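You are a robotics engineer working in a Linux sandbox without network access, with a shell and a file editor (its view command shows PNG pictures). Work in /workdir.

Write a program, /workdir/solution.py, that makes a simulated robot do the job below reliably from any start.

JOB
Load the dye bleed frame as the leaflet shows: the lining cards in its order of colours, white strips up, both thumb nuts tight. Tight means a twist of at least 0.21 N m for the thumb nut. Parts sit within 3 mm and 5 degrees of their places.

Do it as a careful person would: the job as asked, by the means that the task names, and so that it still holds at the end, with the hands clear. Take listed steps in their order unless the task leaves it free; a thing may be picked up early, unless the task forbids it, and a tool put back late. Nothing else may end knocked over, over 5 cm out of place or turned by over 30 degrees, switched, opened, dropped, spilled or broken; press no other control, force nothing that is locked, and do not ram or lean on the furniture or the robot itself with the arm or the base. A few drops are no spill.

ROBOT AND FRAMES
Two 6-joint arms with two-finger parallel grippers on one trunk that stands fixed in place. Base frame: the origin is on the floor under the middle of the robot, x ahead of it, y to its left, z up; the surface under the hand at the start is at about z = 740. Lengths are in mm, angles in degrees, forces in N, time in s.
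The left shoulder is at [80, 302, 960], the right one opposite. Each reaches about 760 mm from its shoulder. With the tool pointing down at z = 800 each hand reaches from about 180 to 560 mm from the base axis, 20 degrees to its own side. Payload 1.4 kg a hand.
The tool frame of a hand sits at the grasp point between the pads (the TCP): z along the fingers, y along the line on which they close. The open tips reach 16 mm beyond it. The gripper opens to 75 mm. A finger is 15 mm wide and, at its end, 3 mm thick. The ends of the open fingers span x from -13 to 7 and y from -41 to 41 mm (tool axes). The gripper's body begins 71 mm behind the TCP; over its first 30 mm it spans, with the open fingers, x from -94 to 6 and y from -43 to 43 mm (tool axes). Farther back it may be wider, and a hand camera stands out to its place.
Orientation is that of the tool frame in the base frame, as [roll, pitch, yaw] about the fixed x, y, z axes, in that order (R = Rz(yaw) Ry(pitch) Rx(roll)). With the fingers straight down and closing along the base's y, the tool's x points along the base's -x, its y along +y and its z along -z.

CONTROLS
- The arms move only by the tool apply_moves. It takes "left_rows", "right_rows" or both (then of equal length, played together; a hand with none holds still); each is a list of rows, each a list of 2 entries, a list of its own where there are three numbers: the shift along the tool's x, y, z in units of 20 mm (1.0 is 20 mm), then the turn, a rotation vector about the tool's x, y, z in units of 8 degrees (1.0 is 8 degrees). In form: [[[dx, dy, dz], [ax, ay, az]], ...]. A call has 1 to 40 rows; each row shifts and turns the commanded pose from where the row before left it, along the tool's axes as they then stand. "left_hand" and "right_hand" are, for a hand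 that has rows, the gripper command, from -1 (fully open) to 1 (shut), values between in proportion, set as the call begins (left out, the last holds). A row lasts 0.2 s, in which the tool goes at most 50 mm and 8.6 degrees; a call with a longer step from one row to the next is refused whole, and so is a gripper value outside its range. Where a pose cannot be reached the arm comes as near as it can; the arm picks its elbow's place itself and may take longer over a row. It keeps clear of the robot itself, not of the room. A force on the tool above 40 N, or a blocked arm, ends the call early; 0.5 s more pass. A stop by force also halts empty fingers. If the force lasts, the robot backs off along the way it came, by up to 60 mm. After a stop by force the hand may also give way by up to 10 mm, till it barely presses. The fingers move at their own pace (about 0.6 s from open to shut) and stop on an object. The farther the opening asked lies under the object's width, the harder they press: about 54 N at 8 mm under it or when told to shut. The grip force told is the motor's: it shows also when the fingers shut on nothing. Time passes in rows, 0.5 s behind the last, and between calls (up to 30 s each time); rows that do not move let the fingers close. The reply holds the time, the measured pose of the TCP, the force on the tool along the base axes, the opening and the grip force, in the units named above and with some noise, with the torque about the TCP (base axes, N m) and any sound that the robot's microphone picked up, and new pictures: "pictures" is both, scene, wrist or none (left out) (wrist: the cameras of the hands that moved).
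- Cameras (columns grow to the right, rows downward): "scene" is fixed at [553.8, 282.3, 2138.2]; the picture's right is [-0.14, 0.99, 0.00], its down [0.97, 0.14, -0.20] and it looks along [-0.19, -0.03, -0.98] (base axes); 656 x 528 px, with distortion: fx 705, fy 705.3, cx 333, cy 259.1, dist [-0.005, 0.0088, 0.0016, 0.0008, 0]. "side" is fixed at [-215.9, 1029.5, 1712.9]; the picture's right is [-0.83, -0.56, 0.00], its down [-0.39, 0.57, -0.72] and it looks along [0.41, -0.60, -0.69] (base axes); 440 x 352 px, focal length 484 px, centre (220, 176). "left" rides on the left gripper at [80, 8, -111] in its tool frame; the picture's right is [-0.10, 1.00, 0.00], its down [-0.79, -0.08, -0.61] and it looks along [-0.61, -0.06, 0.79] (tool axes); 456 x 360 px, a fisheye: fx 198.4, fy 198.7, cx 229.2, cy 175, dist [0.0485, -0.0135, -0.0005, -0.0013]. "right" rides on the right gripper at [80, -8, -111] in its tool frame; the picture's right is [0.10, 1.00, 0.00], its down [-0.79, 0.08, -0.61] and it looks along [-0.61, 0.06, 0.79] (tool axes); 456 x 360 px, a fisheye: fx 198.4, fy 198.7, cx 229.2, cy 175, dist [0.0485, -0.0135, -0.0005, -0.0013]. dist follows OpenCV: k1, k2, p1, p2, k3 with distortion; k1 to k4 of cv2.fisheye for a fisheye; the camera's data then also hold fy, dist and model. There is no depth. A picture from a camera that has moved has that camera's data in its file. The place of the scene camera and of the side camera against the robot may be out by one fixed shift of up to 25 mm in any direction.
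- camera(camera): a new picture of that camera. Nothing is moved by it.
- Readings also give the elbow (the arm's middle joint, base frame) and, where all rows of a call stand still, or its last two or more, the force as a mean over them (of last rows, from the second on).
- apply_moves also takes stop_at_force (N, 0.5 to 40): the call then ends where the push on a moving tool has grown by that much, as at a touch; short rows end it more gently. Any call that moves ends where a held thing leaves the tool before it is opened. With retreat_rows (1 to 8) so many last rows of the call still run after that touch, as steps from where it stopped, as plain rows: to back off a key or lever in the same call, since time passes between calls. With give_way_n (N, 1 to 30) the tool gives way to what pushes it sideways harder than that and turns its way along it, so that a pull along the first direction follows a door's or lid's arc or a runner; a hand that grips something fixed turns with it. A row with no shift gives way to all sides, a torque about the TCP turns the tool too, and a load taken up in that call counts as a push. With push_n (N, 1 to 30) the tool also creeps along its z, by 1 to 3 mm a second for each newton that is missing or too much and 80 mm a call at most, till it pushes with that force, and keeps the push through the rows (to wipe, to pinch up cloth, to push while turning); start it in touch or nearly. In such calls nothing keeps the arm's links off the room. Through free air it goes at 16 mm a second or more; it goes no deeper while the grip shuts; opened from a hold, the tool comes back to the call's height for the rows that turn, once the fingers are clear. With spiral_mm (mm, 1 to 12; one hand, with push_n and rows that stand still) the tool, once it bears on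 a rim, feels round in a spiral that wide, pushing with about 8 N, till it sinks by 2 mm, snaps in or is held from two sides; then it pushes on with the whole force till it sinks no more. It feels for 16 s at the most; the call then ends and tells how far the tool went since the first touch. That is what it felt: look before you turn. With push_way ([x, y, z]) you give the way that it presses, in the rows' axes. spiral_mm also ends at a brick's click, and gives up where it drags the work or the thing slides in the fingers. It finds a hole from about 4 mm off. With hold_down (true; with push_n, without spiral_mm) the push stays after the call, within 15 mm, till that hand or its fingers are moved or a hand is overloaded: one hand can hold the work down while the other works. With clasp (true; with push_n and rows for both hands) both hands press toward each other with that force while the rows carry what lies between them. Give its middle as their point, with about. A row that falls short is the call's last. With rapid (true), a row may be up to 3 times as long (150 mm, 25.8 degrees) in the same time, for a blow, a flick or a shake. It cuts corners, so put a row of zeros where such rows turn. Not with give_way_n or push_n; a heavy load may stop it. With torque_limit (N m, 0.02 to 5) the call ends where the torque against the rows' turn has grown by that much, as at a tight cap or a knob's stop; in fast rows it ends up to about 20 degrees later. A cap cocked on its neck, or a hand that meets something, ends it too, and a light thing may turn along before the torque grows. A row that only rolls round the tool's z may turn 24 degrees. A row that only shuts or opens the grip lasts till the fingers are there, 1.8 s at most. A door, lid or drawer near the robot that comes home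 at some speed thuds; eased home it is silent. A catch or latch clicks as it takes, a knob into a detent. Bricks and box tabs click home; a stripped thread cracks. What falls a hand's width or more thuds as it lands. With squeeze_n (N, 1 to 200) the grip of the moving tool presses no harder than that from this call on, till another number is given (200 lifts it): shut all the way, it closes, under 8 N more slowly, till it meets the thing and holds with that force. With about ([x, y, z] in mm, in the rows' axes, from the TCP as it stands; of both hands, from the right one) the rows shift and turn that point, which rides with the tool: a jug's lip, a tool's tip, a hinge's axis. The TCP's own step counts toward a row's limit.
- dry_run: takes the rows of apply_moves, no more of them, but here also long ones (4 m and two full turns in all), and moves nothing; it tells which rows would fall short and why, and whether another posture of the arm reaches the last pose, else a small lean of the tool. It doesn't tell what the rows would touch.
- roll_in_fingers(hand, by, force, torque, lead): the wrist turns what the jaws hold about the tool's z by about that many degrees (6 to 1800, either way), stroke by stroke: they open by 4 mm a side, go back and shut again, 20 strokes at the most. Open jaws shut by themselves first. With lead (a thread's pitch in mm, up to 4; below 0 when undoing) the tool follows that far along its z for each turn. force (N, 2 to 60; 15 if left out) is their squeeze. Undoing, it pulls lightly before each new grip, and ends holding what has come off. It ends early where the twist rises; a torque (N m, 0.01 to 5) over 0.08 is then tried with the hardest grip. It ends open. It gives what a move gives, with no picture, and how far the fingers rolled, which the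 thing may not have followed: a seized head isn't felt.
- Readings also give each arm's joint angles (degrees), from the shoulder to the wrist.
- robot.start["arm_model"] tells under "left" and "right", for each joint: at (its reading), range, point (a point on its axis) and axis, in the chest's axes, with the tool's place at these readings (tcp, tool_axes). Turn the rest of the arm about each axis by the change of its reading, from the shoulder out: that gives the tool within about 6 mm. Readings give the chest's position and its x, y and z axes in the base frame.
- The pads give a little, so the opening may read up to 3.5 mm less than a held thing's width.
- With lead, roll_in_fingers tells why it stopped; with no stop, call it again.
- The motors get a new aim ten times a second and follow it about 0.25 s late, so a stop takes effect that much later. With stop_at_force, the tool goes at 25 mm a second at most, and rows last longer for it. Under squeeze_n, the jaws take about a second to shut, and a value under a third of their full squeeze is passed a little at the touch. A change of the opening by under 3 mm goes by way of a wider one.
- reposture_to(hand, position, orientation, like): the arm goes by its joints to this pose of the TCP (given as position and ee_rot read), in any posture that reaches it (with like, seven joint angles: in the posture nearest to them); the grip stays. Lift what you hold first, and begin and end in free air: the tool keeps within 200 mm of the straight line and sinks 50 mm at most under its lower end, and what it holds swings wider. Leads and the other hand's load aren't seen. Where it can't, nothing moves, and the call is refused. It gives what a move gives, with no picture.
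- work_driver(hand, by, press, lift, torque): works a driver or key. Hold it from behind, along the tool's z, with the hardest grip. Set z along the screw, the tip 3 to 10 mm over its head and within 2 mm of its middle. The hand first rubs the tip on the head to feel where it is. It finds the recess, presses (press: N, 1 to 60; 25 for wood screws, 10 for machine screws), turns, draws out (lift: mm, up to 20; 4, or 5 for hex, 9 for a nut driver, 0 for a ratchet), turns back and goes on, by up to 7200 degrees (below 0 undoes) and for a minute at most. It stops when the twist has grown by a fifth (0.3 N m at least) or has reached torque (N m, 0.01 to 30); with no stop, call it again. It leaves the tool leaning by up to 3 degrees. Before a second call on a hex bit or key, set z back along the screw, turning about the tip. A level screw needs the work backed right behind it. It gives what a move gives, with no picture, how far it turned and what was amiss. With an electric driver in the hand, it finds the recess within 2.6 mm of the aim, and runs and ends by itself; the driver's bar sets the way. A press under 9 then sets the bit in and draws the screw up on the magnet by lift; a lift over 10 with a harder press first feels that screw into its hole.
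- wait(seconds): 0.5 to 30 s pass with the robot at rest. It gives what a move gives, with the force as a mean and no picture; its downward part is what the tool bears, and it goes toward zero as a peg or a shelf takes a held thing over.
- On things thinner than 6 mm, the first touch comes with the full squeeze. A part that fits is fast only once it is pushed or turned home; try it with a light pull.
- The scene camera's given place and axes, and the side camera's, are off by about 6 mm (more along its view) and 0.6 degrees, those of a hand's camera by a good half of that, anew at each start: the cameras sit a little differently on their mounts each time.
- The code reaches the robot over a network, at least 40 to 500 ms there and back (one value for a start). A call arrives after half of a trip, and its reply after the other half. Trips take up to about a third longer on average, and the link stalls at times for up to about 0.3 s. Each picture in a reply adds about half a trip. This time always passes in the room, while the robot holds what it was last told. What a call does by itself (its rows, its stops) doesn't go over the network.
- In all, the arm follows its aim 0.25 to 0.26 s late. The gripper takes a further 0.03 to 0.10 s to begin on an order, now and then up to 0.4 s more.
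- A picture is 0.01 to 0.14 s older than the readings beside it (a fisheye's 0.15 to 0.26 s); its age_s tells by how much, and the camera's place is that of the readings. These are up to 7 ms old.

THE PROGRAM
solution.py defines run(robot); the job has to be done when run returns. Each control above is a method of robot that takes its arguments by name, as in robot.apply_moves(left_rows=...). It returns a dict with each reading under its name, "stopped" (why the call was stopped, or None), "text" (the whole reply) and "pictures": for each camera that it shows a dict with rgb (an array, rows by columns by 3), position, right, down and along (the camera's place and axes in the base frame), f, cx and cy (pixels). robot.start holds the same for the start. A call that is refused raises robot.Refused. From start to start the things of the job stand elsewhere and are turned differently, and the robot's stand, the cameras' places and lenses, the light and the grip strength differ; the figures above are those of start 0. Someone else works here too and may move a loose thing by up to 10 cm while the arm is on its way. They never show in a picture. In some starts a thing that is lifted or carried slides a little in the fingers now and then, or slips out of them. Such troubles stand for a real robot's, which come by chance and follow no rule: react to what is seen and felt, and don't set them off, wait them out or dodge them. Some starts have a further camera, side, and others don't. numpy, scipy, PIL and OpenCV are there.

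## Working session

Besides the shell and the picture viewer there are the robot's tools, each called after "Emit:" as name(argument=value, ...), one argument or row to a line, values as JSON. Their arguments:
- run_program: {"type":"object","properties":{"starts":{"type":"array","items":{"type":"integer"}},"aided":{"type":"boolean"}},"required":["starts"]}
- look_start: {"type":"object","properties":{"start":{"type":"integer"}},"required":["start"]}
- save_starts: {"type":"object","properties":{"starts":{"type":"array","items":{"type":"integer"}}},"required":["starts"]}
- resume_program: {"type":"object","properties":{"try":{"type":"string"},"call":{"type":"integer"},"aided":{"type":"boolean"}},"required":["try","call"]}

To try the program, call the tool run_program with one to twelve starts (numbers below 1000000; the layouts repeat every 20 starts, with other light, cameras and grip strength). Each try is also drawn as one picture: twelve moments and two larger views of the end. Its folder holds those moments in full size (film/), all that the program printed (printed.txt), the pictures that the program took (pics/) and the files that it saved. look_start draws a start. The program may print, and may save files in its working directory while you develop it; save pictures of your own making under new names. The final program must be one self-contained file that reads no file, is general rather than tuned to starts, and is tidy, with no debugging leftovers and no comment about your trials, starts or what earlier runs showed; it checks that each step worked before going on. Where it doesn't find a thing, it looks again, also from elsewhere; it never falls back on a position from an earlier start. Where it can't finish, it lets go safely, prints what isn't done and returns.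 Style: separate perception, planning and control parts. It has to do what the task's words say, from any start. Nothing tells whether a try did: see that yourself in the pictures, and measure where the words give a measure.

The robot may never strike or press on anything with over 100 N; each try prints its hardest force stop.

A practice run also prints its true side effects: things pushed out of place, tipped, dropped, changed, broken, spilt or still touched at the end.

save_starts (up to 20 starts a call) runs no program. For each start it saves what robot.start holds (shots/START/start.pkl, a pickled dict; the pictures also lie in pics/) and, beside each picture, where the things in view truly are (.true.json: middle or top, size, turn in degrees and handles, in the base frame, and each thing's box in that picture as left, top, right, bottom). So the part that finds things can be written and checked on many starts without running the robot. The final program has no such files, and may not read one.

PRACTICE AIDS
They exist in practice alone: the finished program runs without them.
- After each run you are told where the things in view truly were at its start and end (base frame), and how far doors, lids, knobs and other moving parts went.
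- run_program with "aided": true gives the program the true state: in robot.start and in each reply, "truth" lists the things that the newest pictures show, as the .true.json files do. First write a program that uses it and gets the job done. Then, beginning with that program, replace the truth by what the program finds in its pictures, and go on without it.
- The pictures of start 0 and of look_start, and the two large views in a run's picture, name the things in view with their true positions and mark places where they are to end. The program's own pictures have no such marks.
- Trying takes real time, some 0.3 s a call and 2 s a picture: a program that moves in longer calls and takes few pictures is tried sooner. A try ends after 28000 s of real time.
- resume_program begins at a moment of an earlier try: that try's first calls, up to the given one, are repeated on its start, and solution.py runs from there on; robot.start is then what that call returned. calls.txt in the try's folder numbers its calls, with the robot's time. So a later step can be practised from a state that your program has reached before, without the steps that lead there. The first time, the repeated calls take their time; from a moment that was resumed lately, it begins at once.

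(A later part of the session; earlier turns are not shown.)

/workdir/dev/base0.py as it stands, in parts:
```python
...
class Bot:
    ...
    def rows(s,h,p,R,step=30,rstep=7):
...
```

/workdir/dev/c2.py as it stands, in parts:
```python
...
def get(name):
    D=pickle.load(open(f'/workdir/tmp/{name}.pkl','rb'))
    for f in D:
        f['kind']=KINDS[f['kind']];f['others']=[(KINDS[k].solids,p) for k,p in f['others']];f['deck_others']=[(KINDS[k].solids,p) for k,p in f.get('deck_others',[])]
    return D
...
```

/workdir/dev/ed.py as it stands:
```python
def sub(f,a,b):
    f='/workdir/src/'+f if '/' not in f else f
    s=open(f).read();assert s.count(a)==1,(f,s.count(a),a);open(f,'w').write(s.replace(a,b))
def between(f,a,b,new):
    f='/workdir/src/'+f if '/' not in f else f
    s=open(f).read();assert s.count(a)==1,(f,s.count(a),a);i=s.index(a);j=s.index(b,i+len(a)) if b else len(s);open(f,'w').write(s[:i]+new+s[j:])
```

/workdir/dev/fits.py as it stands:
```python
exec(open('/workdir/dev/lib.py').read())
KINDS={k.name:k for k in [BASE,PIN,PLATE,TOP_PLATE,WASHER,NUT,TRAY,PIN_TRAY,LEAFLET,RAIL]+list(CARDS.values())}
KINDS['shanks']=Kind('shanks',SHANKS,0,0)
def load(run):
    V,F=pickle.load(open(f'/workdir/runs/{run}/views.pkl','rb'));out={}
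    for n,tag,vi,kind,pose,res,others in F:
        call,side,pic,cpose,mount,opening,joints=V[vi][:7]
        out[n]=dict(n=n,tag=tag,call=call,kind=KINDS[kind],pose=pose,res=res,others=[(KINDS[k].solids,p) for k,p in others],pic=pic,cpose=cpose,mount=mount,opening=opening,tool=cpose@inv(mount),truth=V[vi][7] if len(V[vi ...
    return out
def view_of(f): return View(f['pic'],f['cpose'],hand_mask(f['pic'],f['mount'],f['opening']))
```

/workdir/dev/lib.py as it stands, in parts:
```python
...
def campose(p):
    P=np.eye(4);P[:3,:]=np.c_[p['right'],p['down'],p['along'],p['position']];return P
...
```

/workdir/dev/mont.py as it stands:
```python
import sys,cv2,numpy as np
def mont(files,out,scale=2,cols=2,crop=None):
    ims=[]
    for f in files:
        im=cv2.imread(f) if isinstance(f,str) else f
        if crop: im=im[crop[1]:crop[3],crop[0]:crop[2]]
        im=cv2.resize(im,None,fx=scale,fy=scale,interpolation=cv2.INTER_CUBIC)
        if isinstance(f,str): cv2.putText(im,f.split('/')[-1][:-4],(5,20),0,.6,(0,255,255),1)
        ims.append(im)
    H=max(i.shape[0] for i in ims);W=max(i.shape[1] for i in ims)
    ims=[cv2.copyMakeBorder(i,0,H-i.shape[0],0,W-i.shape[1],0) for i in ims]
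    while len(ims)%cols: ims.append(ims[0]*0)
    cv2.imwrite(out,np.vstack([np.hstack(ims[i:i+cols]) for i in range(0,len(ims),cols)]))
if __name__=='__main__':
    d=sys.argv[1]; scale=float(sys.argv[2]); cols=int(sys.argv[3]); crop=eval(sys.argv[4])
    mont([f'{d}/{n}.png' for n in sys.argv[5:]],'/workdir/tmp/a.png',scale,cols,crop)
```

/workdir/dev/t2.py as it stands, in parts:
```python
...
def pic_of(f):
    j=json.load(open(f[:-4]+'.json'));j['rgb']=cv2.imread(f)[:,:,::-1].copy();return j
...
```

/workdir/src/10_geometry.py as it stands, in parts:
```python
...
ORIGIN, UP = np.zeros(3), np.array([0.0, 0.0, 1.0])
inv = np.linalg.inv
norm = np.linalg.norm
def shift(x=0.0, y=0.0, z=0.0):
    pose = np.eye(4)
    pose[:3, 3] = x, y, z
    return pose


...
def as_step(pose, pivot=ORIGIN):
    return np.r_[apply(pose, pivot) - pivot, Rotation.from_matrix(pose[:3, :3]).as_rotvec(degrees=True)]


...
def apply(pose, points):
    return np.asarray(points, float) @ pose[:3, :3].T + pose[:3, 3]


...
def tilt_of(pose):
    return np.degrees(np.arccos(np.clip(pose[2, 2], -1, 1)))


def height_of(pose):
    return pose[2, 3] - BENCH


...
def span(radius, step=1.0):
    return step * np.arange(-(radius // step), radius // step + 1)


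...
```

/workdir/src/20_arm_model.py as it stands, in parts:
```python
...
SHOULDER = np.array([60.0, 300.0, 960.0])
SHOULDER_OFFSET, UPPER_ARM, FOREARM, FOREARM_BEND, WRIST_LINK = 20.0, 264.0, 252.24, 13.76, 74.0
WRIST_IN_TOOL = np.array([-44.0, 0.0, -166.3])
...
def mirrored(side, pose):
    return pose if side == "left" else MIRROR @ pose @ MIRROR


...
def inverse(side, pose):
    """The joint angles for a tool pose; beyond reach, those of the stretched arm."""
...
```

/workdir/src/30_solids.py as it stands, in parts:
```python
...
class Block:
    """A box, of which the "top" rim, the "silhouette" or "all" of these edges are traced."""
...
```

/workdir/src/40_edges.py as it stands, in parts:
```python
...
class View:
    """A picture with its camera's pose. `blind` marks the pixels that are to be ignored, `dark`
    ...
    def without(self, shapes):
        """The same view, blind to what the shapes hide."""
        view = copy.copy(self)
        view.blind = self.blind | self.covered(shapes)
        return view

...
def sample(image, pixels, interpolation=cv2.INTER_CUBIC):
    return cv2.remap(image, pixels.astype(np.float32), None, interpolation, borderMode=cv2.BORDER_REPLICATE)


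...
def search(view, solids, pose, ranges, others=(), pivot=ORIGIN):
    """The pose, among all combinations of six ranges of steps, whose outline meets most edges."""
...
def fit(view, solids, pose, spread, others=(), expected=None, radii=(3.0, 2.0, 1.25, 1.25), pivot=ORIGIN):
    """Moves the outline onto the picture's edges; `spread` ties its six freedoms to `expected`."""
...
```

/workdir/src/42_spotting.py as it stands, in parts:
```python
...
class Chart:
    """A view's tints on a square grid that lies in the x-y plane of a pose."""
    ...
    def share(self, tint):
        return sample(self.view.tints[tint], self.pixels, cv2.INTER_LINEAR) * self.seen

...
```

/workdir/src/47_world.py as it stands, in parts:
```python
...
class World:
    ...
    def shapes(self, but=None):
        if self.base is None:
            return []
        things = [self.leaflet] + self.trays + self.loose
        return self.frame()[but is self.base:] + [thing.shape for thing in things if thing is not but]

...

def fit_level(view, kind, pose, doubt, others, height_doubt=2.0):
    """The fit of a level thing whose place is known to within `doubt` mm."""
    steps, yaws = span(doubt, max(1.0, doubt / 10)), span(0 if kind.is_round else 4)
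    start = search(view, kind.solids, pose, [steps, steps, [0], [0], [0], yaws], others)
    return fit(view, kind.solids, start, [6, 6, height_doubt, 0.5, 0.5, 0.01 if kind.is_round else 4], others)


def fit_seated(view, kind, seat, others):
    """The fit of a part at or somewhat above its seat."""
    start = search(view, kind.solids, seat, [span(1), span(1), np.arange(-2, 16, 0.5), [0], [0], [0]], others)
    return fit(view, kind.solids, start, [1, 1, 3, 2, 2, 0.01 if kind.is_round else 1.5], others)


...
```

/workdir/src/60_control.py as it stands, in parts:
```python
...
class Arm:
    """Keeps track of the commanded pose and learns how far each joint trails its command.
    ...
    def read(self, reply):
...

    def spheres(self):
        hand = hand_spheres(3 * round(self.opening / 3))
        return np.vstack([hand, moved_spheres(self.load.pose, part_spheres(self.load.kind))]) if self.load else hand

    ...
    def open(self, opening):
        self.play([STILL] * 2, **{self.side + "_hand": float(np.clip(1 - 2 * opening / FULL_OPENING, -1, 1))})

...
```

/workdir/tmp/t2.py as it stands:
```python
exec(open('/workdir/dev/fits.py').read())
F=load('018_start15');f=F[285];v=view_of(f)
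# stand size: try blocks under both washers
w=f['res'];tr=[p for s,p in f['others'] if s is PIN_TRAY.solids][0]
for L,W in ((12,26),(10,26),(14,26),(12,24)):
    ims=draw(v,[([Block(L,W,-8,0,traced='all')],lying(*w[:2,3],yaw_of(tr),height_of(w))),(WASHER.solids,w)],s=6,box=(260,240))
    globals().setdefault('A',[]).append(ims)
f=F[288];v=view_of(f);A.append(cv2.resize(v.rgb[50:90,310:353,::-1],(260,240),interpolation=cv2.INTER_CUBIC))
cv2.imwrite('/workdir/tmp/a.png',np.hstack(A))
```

View /workdir/tmp/a.png

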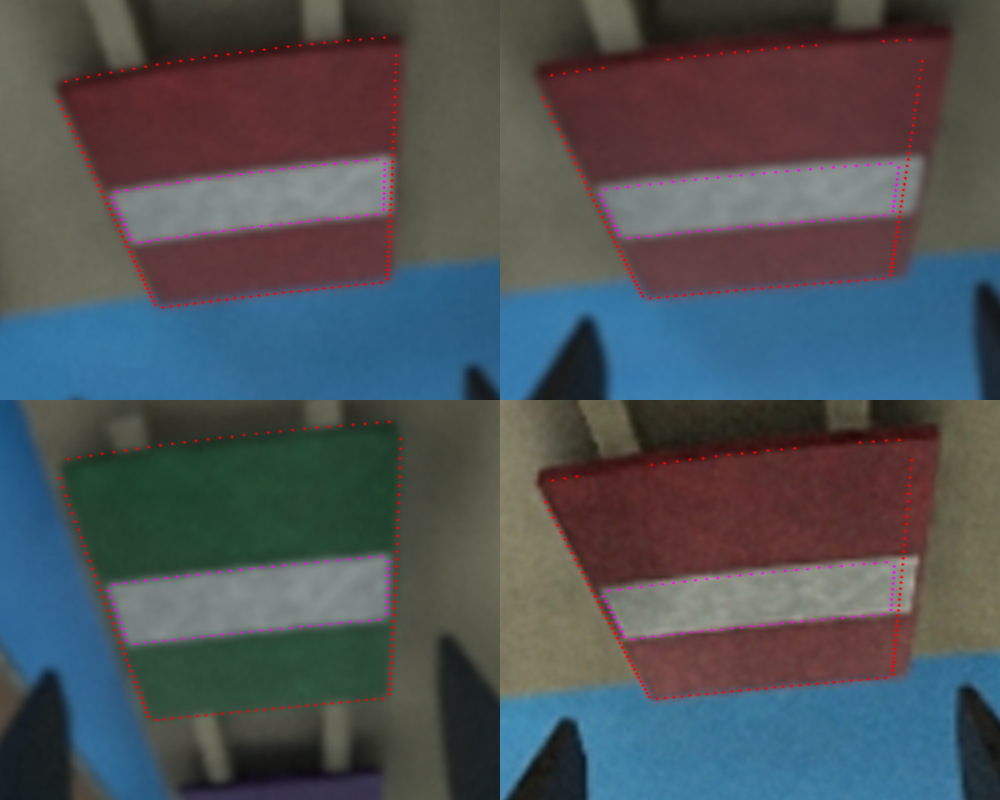

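```bash
cd /workdir && python3 - <<'EOF'
import sys;sys.path.insert(0,'dev')
from ed import *
between('47_world.py','def fit_level(','def fit_seated','''def fit_level(view, kind, pose, doubt, others, sag=0.1):
    """The fit of a level thing whose place is known to within `doubt` mm, its height to about `sag`."""
    steps, yaws = span(doubt, max(1.0, doubt / 7)), span(0 if kind.is_round else 4, 2)
    start = search(view, kind.solids, pose, [steps, steps, span(2 * sag, 3), [0], [0], yaws], others)
    tilt = max(0.5, sag / 4)
    return fit(view, kind.solids, start, [6, 6, sag, tilt, tilt, 0.01 if kind.is_round else 4], others)


''')
EOF
cat > dev/c11.py <<'EOF'
exec(open('/workdir/dev/c4.py').read().split("if __name__=='__main__':\n  for")[0])
for name in ('cards','plates','tops','pins','washers','nuts'):
    R=[];t0=time.time()
    for f in get(name):
        if f['tag']!='level': continue
        others=[([s for s in S if height_of(p)+s.top>height_of(f['pose'])+1],p) for S,p in f['others']]
        v=view_of(f);r=fit_level(v,f['kind'],f['pose'],10,others,float(sys.argv[1]))
        R.append(np.r_[r.support,as_step(inv(f['pose'])@r.pose)[2],tilt_of(r.pose),norm((r.pose-f['res'])[:3,3]),(inv(f['pose'])@f['res'])[2,3]])
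        if r.support<0.7 and name!='nuts': print('   low',f['run'],f['n'],R[-1])
    R=np.array(R);print(name,len(R),'%.2fs'%((time.time()-t0)/len(R)));print(np.percentile(R,[0,5,50,95,100],axis=0).T)
EOF
python3 dev/c11.py 4.5; cat dev/t2.py
```

```text
   low 020_start1005 113 [0.67 4.67 0.3  5.29 1.25]
cards 110 0.14s
[[ 0.67  0.77  0.86  0.96  0.98]
 [ 0.13  0.73  3.02  6.61 10.35]
 [ 0.09  0.17  0.59  1.26  1.95]
 [ 0.34  0.55  0.86  8.74 14.85]
 [-2.32 -0.25  1.46  4.05  5.89]]
plates 105 0.16s
[[ 0.89  0.92  1.    1.    1.  ]
 [-2.02 -0.75  0.49  1.88  3.  ]
 [ 0.06  0.12  0.47  2.14  2.44]
 [ 1.52  1.7   2.42  2.79  2.85]
 [-3.43 -2.7  -1.23  0.15  0.94]]
tops 4 0.14s
[[0.85 0.85 0.88 0.95 0.95]
 [1.49 1.52 2.05 2.83 2.9 ]
 [0.62 0.64 0.86 1.11 1.13]
 [0.01 0.01 0.02 0.03 0.04]
 [1.5  1.53 2.07 2.82 2.89]]
   low 019_start18 104 [0.67 3.62 1.18 4.31 0.25]
   low 019_start2 25 [ 0.57  8.99  0.13 13.25  0.4 ]
pins 152 0.03s
[[  0.57   0.75   0.92   0.98   1.  ]
 [-11.53  -7.32  -2.11   3.96   8.99]
 [  0.01   0.05   0.26   0.68   1.18]
 [  0.16   0.36   3.4    8.89  15.95]
 [ -2.2   -1.01   0.01   1.14   2.55]]
   low 019_start11 342 [ 0.67 -2.46  0.15  2.18 -0.7 ]
   low 019_start11 354 [0.62 2.32 0.62 1.25 1.35]
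   low 019_start11 355 [0.67 1.97 0.49 0.97 1.22]
washers 10 0.03s
[[ 0.62  0.64  0.8   0.88  0.9 ]
 [-2.46 -2.23  0.18  2.16  2.32]
 [ 0.02  0.05  0.18  0.56  0.62]
 [ 0.03  0.04  1.    2.31  2.42]
 [-0.7  -0.5   0.28  1.29  1.35]]
nuts 6 0.06s
[[0.8  0.81 0.87 0.98 0.98]
 [0.15 0.18 1.11 1.87 1.91]
 [0.1  0.13 0.38 0.46 0.46]
 [0.08 0.08 0.26 0.41 0.41]
 [0.22 0.27 1.03 1.61 1.66]]
exec(open('/workdir/dev/lib.py').read())
def pic_of(f):
    j=json.load(open(f[:-4]+'.json'));j['rgb']=cv2.imread(f)[:,:,::-1].copy();return j
def scenes(pat):
    for d in sorted(glob.glob(f'/workdir/runs/{pat}_start*')):
        yield d[14:],pic_of(sorted(glob.glob(d+'/pics/*scene.png'))[1])
if __name__=='__main__':
  SC=[]
  def wspot(self, view, kind, count, cell, height=0.0):
        if not count: return []
        matches = []
        for score, pose in spot(view, kind, BENCH_MIDDLE + height * UP, BENCH_EXTENT, cell, count + 5,self.on_bench(kind)):
            found = fit_level(view, kind, pose, 4, [], 0.1)
            matches.append((score * found.support**2,found.support, levelled(found.pose, height)))
        matches.sort(key=lambda match: -match[0]);SC.append(kind.name[:3]+' '+'/'.join('%.0f(%.0f)'%(100*f[0],100*f[1]) for f in matches[count-1:count+1]))
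        return [Thing(kind, pose) for score,_, pose in matches[:count]]
  World.spot=wspot
  for name,p in scenes(sys.argv[1]):
    v=View(p,campose(p));W=World();SC.clear();W.survey(v);print(name[9:],' '.join(SC))
```

```bash
cd /workdir && cat > dev/c12.py <<'EOF'
exec(open('/workdir/dev/c4.py').read().split("if __name__=='__main__':\n  for")[0])
R=[]
for name in ('cards','plates'):
    for f in get(name):
        if f['tag']!='level': continue
        others=[([s for s in S if height_of(p)+s.top>height_of(f['pose'])+1],p) for S,p in f['others']]
        v=view_of(f);st=search(v,f['kind'].solids,f['pose'],[span(10,1.4)]*2+[span(9,3),[0],[0],span(4,2)],others)
        r=fit(v,f['kind'].solids,st,[6,6,4.5,.5,.5,4],others)
        side='right' if f['run'].endswith('18') else 'left'
        j=inverse(side,f['tool']);sh=mirrored(side,shift(*SHOULDER))[:2,3]
        R.append((f['run'][9:],name,norm(f['tool'][:2,3]-sh),j[1],j[2],j[3],height_of(r.pose)-12,tilt_of(r.pose)))
import collections
for run in sorted({r[0] for r in R}):
    a=sorted((round(r[2]),r[1][0],round(r[6],1)) for r in R if r[0]==run);out=[];last=-99
    for x in a:
        if x[0]-last>25: out.append('%d%s:%.1f'%x);last=x[0]
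    print(run,' '.join(out))
EOF
python3 dev/c12.py
```

```text
10 336p:1.0 394c:5.7 420p:1.5 467c:1.7 498p:1.4 543c:3.4
1000 321p:0.2 356p:0.5 392c:1.6 423p:0.4 451p:2.2 487c:3.2 522p:0.3
1002 297p:-0.0 328p:-0.4 355p:0.9 390p:-1.6 417c:3.7 443p:0.2 476c:3.2 509c:6.4 571c:6.5
1005 252p:-0.4 320p:0.9 435c:4.7 593c:6.1
1008 321p:-0.1 382p:-0.1 416p:-0.2 445c:1.9 519c:1.9 591c:3.0
1010 337p:0.7 394c:1.8 424p:1.3 467c:0.8 498p:0.4 547c:3.1
1011 308p:0.4
1012 342p:0.6 394p:3.1 421c:2.5 447p:-0.6 501c:0.7 574c:3.1
1013 312p:-0.8 367p:0.4 408p:-1.1 445c:4.1 500c:2.8 544c:6.6 599c:5.4
1014 328p:0.5 398p:0.2 534c:6.7
1015 339p:-0.6 369c:1.0 404p:0.2 433p:0.0 460c:2.2 486p:0.1 518c:2.1
11 307p:-0.1 387p:2.2 435c:1.4 482p:0.5 531c:4.3
15 339p:-0.7 369c:1.5 404p:0.3 519c:1.8
17 376p:1.9 410c:2.7 452p:0.9 566c:3.2
```

```bash
cd /workdir && python3 - <<'EOF'
import sys;sys.path.insert(0,'dev')
from ed import *
between('47_world.py','def fit_level(','def fit_seated','''def fit_level(view, kind, pose, doubt, others, sag=0.1):
    """The fit of a level thing whose place is known to within `doubt` mm, its height to about `sag`."""
    steps, yaws = span(doubt, max(1.0, doubt / 7)), span(0 if kind.is_round else 4, 2)
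    heights = np.arange(-3, 10, 3) if sag > 3 else [0]
    start = search(view, kind.solids, pose, [steps, steps, heights, [0], [0], yaws], others)
    return fit(view, kind.solids, start, [6, 6, sag, 0.5, 0.5, 0.01 if kind.is_round else 4], others)


''')
sub('60_control.py','''    def spheres(self):''','''    def shapes(self):
        """Rough boxes around the arm and its hand."""
        joints = [mirrored(self.side, shift(*SHOULDER))[:3, 3], self.reply[self.side + "_elbow"],
                  apply(self.pose, WRIST_IN_TOOL - WRIST_LINK * UP)]
        link = [Block(90, 90, -45, 45)]
        return ([(link, shift(*point)) for ends in zip(joints, joints[1:]) for point in np.linspace(*ends, 5)]
                + [([Block(90, 80, -250, -140, x=-44), Block(200, 90, -140, 15)], self.pose)])

    def spheres(self):''')
EOF
cat > dev/s1.py <<'EOF'
exec(open('/workdir/dev/t2.py').read().split("if __name__")[0])
class R: pass
def masked(i):
    s=start(i);r=R();r.start=s;p=s['pictures']['scene'];v=View(p,campose(p))
    return v.without([x for side in('left','right') for x in Arm(r,side).shapes()])
if __name__=='__main__':
    ims=[]
    for i in (0,3,1018,1021):
        v=masked(i);im=v.rgb[:,:,::-1].copy();c,_=cv2.findContours(v.blind.astype(np.uint8),cv2.RETR_LIST,cv2.CHAIN_APPROX_NONE);cv2.drawContours(im,c,-1,(0,0,255),1);ims.append(im)
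    cv2.imwrite('tmp/a.png',np.vstack([np.hstack(ims[:2]),np.hstack(ims[2:])]))
    P=np.array([start(i)['pictures']['scene']['position'] for i in list(range(40))+list(range(1018,1038))]);print(P[(P[:,0]<250)|(abs(P[:,1])>600)].round())
EOF
python3 dev/s1.py
```

```text
[[  191.    45.  1830.]
 [  193.   279.  1881.]
 [  108.   174.  2178.]
 [  193.    12.  1837.]
 [  161.   464.  1753.]
 [  -21.   725.  1972.]
 [  205.   371.  1836.]
 [   -5.    81.  2193.]
 [   98.   283.  2162.]
 [  192.   308.  1816.]
 [  162.  -388.  1688.]
 [ -248. -1098.  1653.]
 [  -24.   -22.  2147.]]
```

View /workdir/tmp/a.png

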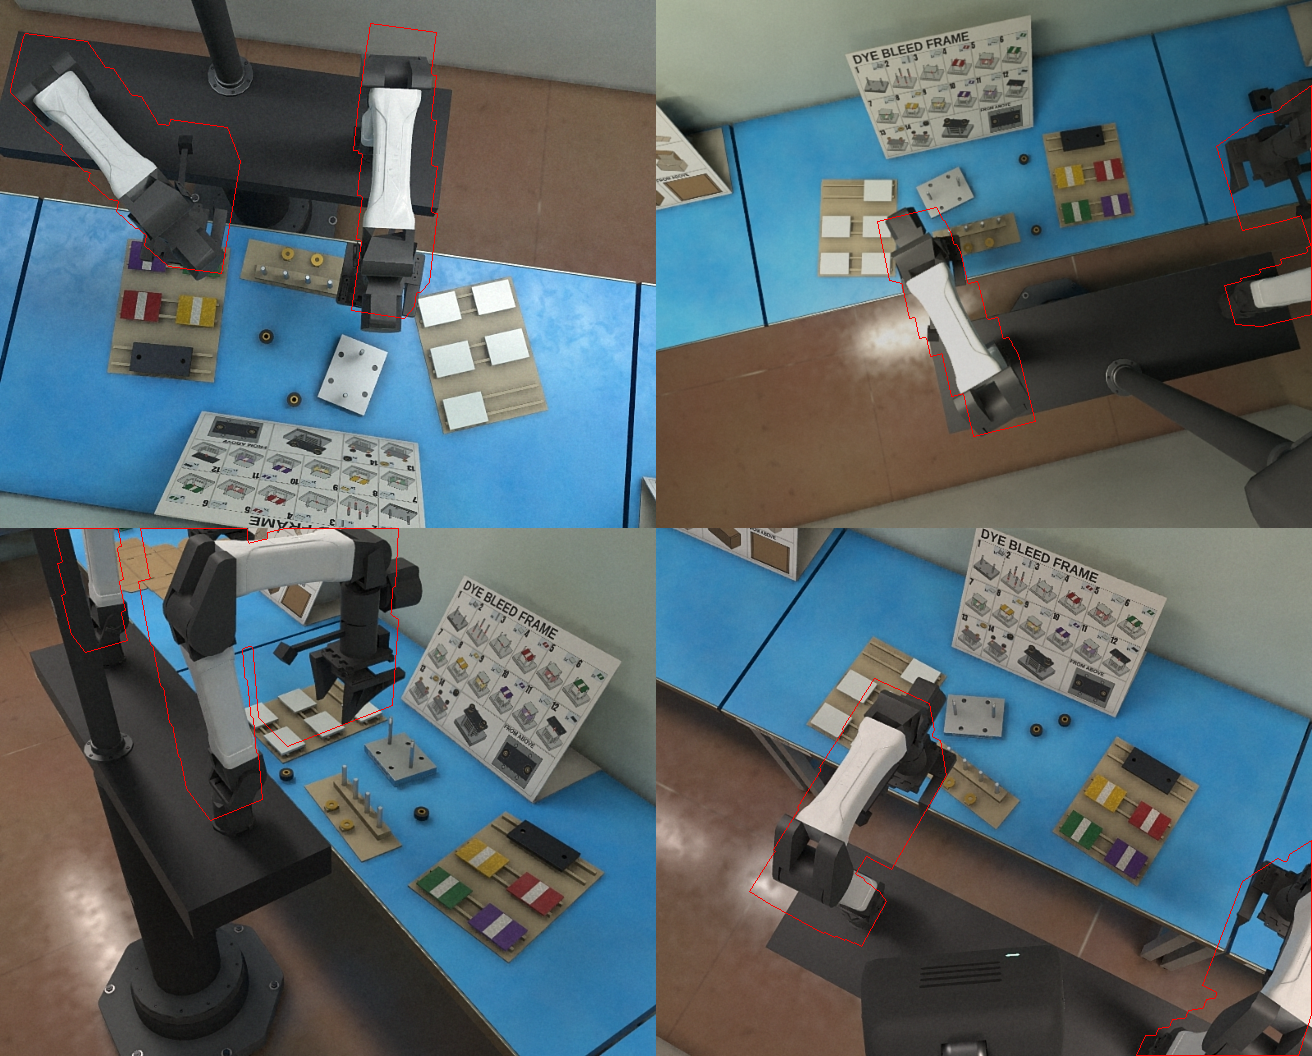

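```bash
cd /workdir && python3 - <<'EOF'
import re,numpy as np
for run in ('019_start10','019_start11'):
    z=None;rows=[];cur=[]
    for l in open(f'runs/{run}/out.txt'):
        m=re.search(r'seated thumb nut .* sup (\S+) ev \S+ z (\S+)',l)
        if m or 'FILL' in l:
            if cur: rows.append((z,sup,cur))
            cur=[];z,sup=(float(m[2]),m[1]) if m else (None,None)
        m=re.search(r'twist (\S+) \[([^\]]*)\].*yaw (\S+)',l)
        if m: cur.append((float(m[1]),float(m[2].split()[2]),float(m[3])))
    print(run)
    for z,sup,c in rows:
        c=np.array(c);print('  z',z,sup,'n',len(c),'tool %.2f..%.2f'%(c[:,0].min(),c[:,0].max()),'Mz %.2f..%.2f'%(c[:,1].min(),c[:,1].max()), ' '.join('%.0f:%.2f'%(y,m) for t,m,y in c[::2]) if c[:,1].max()>0.25 else '')
EOF
grep -n "TROUBLE" -B8 runs/019_start10/out.txt | cut -c1-130 | tail -30
```

```text
019_start10
  z None None n 3 tool 0.08..0.28 Mz 0.06..0.08 
  z 77.6 0.82 n 2 tool 0.10..0.11 Mz 0.05..0.07 
  z 77.4 0.88 n 2 tool 0.04..0.14 Mz 0.05..0.08 
  z 76.9 0.88 n 2 tool 0.08..0.10 Mz 0.07..0.09 
  z 76.5 0.82 n 2 tool 0.07..0.13 Mz 0.06..0.10 
  z 76.0 0.82 n 2 tool -0.02..0.12 Mz -0.02..0.05 
  z 75.4 0.88 n 2 tool 0.02..0.11 Mz 0.06..0.08 
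  z 74.4 0.79 n 2 tool 0.08..0.12 Mz 0.04..0.09 
  z 73.5 0.77 n 20 tool -0.06..0.17 Mz 0.01..0.08 
  z 73.1 0.80 n 22 tool -0.13..0.20 Mz 0.01..0.09 
  z 72.4 0.79 n 20 tool -0.11..0.19 Mz -0.01..0.08 
  z 71.7 0.79 n 35 tool -0.09..0.50 Mz 0.03..0.56 -108:0.03 -128:0.08 -147:0.11 -160:0.12 -172:0.19 -177:0.17 171:0.23 166:0.31 162:0.29 157:0.32 152:0.34 147:0.39 142:0.38 138:0.39 132:0.28 127:0.29 122:0.31 118:0.56
  z 71.7 0.77 n 2 tool 0.19..0.58 Mz 0.34..0.48 -98:0.34
019_start11
  z None None n 2 tool -0.11..0.17 Mz -0.02..0.06 
  z 76.7 0.78 n 2 tool 0.12..0.19 Mz 0.07..0.08 
  z 76.0 0.83 n 2 tool 0.02..0.11 Mz 0.05..0.08 
  z 76.0 0.83 n 2 tool 0.10..0.12 Mz 0.06..0.07 
  z 74.9 0.83 n 2 tool 0.09..0.10 Mz 0.06..0.07 
  z 74.6 0.77 n 2 tool -0.02..0.14 Mz 0.03..0.07 
  z 73.5 0.80 n 21 tool 0.00..0.17 Mz 0.02..0.08 
  z 72.7 0.77 n 22 tool -0.03..0.21 Mz 0.01..0.08 
  z 71.6 0.68 n 23 tool -0.10..0.24 Mz 0.01..0.08 
  z 71.3 0.74 n 21 tool -0.13..0.21 Mz 0.01..0.08 
  z 70.7 0.67 n 23 tool -0.08..0.26 Mz 0.02..0.12 
  z 69.2 0.58 n 29 tool 0.00..0.54 Mz 0.03..0.53 -102:0.03 -121:0.07 -142:0.11 -161:0.29 -166:0.20 -171:0.24 -175:0.27 180:0.27 175:0.35 170:0.40 165:0.42 160:0.43 156:0.40 151:0.43 146:0.53
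  z 69.6 0.55 n 3 tool 0.30..0.53 Mz 0.42..0.49 -93:0.44 -97:0.49
  z None None n 2 tool -0.18..-0.04 Mz 0.04..0.04 
  z 77.4 0.76 n 2 tool 0.08..0.12 Mz 0.03..0.05 
  z 76.5 0.75 n 3 tool -0.17..0.18 Mz 0.02..0.12 
  z 75.6 0.65 n 2 tool 0.02..0.13 Mz 0.04..0.08 
  z 75.0 0.68 n 2 tool -0.10..0.14 Mz 0.06..0.10 
  z 74.1 0.64 n 2 tool -0.07..0.14 Mz 0.05..0.07 
  z 73.4 0.64 n 21 tool -0.13..0.20 Mz -0.01..0.09 
  z 72.5 0.62 n 23 tool -0.15..0.26 Mz 0.00..0.09 
  z 71.9 0.61 n 20 tool -0.23..0.17 Mz 0.00..0.10 
  z 70.7 0.54 n 23 tool -0.08..0.20 Mz 0.01..0.10 
  z 71.2 0.61 n 22 tool -0.17..0.27 Mz 0.02..0.10 
  z 69.8 0.49 n 36 tool 0.08..0.53 Mz 0.05..0.51 -107:0.05 -126:0.17 -132:0.11 -137:0.13 -148:0.17 -154:0.22 -158:0.22 -164:0.28 -168:0.34 -173:0.32 -178:0.34 177:0.36 172:0.38 168:0.43 162:0.42 158:0.41 153:0.48 148:0.48
  z 69.9 0.62 n 3 tool 0.19..0.52 Mz 0.35..0.49 -99:0.35 -102:0.49
844-1451.1 #846     seated thumb nut [-0.07  0.49  2.03  0.41  0.42  0.  ] sup 0.77 ev 31 z 71.7 v357
845-1451.1 #846     settle True [-0.53  0.41 -0.19 -0.08  0.04 -0.15]
846-1454.1 #847   shut 26.8 tips [78.27 78.19 81.   80.92] [-1.6  0.6  0. ]
847-1455.1 #848       twist 0.19 [0.07 0.56 0.34] [ 3.6 -1.3  1.6] yaw -98.2
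848-1456.2 #849       twist 0.58 [ 0.01 -0.37  0.48] [0.4 0.2 5.5] yaw -99.9
849-1461.0 #853     level base [-1.32  0.71 -0.05  0.01  0.   -0.44] sup 0.86 ev 56 z -0.0 v358
850-1461.0 #853     seated thumb nut [-0.4   0.28  0.43 -0.01  0.8   0.  ] sup 0.79 ev 35 z 71.4 v359
851-1461.0 #853 === FILL 17 thumb nut
852:1461.0 #853 !!! TROUBLE no thumb nut is to be seen
853-1468.4 #856 survey [('base', 470, 226, 0), ('tray', 436, -38, 0), ('tray', 415, 575, 0)] v360
854-1468.4 #857 === FILL 17 thumb nut
855:1468.4 #857 !!! TROUBLE no thumb nut is to be seen
856-1468.4 #857 survey [('base', 470, 226, 0), ('tray', 436, -38, 0), ('tray', 415, 575, 0)] v361
857-1468.4 #858 === FILL 17 thumb nut
858:1468.4 #858 !!! TROUBLE no thumb nut is to be seen
859-1468.4 #858 survey [('base', 470, 226, 0), ('tray', 436, -38, 0), ('tray', 415, 575, 0)] v362
860-1468.4 #859 === FILL 17 thumb nut
861:1468.4 #859 !!! TROUBLE no thumb nut is to be seen
```

```bash
cd /workdir && ls runs/019_start0/pics | grep scene.png; ls runs/019_start2/pics | grep scene.png; grep -h "FILL\|TROUBLE\|SLID" runs/019_start0/out.txt runs/019_start2/out.txt | cut -c1-90; python3 - <<'EOF'
exec(open('/workdir/dev/t2.py').read().split("if __name__")[0])
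ims=[]
for r in ('019_start0','019_start2'):
    p=pic_of(sorted(glob.glob(f'runs/{r}/pics/*scene.png'))[-1]);v=View(p,campose(p))
    ch=Chart(v,shift(450,100,745),(200,330),1);ims.append(sample(v.rgb,ch.pixels)[:,:,::-1])
    lab=np.dstack([ch.share('pale')+ch.share('bench')*.5,ch.share('pale')+ch.share('tan')*.6,ch.share('pale')+ch.share('tan')*.6+ch.share('yellow')])
    ims.append((lab*255).clip(0,255).astype(np.uint8))
cv2.imwrite('tmp/a.png',np.vstack([np.hstack(ims[:2]),np.hstack(ims[2:])]))
EOF
```

```text
000_scene.png
007_scene.png
114_scene.png
178_scene.png
179_scene.png
000_scene.png
007_scene.png
129_scene.png
406_scene.png
  80.5 #24 === FILL 0 pin
 107.0 #39     SLID from sup 0.84 ev 14
 144.0 #73 === FILL 1 pin
 169.5 #87 !!! TROUBLE the left arm was stopped: stopped in row 1 (left hand): the held th
 176.9 #92 === FILL 1 pin
 221.7 #117 === FILL 2 pin
 261.1 #145 === FILL 3 pin
 261.1 #145 !!! TROUBLE no pin is to be seen
 268.0 #149 === FILL 3 pin
 268.0 #149 !!! TROUBLE no pin is to be seen
 268.0 #150 === FILL 3 pin
 268.0 #150 !!! TROUBLE no pin is to be seen
  85.4 #24 === FILL 0 pin
 130.5 #52 === FILL 1 pin
 183.1 #82 === FILL 2 pin
 213.0 #97 !!! TROUBLE the left arm was stopped: stopped in row 1 (left hand): the held th
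 221.5 #102 === FILL 2 pin
 578.3 #353 !!! TROUBLE the pin does not go in
 586.8 #356 !!! TROUBLE the left arm was stopped: stopped in row 1 (left hand): the held t
 596.9 #361 === FILL 2 pin
 596.9 #361 !!! TROUBLE no pin is to be seen
```

View /workdir/tmp/a.png

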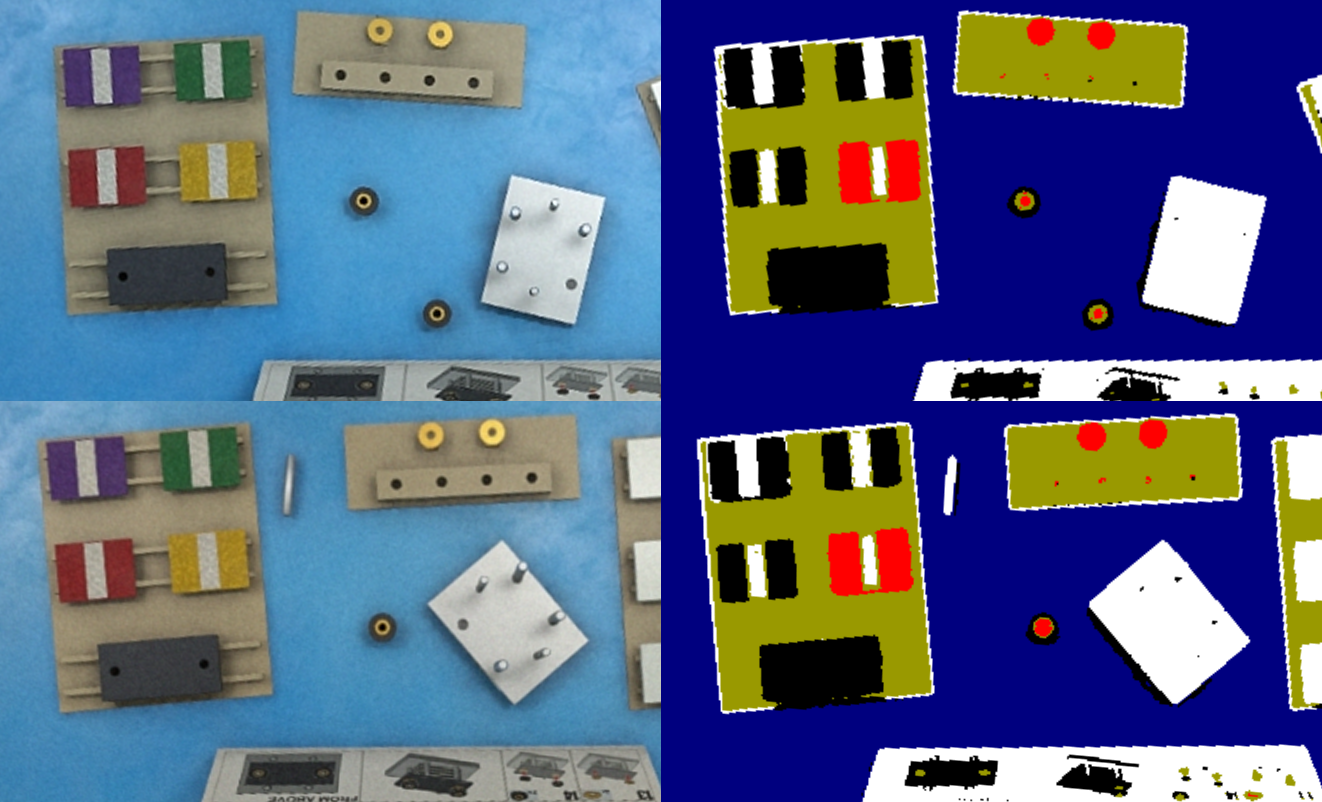

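```bash
cd /workdir && cp runs/019_start0/pics/179_scene.png tmp/b.png; python3 - <<'EOF'
exec(open('/workdir/dev/lib.py').read())
V,F=pickle.load(open('runs/019_start0/views.pkl','rb'))
last=None
for v in V:
    T=v[7] or [];p=sorted((tuple(t['centre']),t['tilt']) for t in T if 'pin' in t['name'])
    if 80<v[0]<100 or v is V[-1]: print(v[0],p)
EOF
```

```text
85 [((314.0, 118.0, 774.0), 0), ((317.0, 162.0, 774.0), 0), ((321.0, 206.0, 810.0), 0), ((453.0, 291.0, 774.0), 0)]
95 [((314.0, 118.0, 774.0), 0), ((317.0, 162.0, 774.0), 0), ((453.0, 291.0, 774.0), 0), ((542.0, 467.0, 745.0), 90)]
97 [((314.0, 118.0, 774.0), 0), ((317.0, 162.0, 774.0), 0), ((453.0, 291.0, 774.0), 0), ((542.0, 467.0, 745.0), 90)]
145 [((453.0, 291.0, 774.0), 0), ((469.0, 359.0, 774.0), 0), ((505.0, 278.0, 774.0), 0), ((542.0, 467.0, 745.0), 90)]
```

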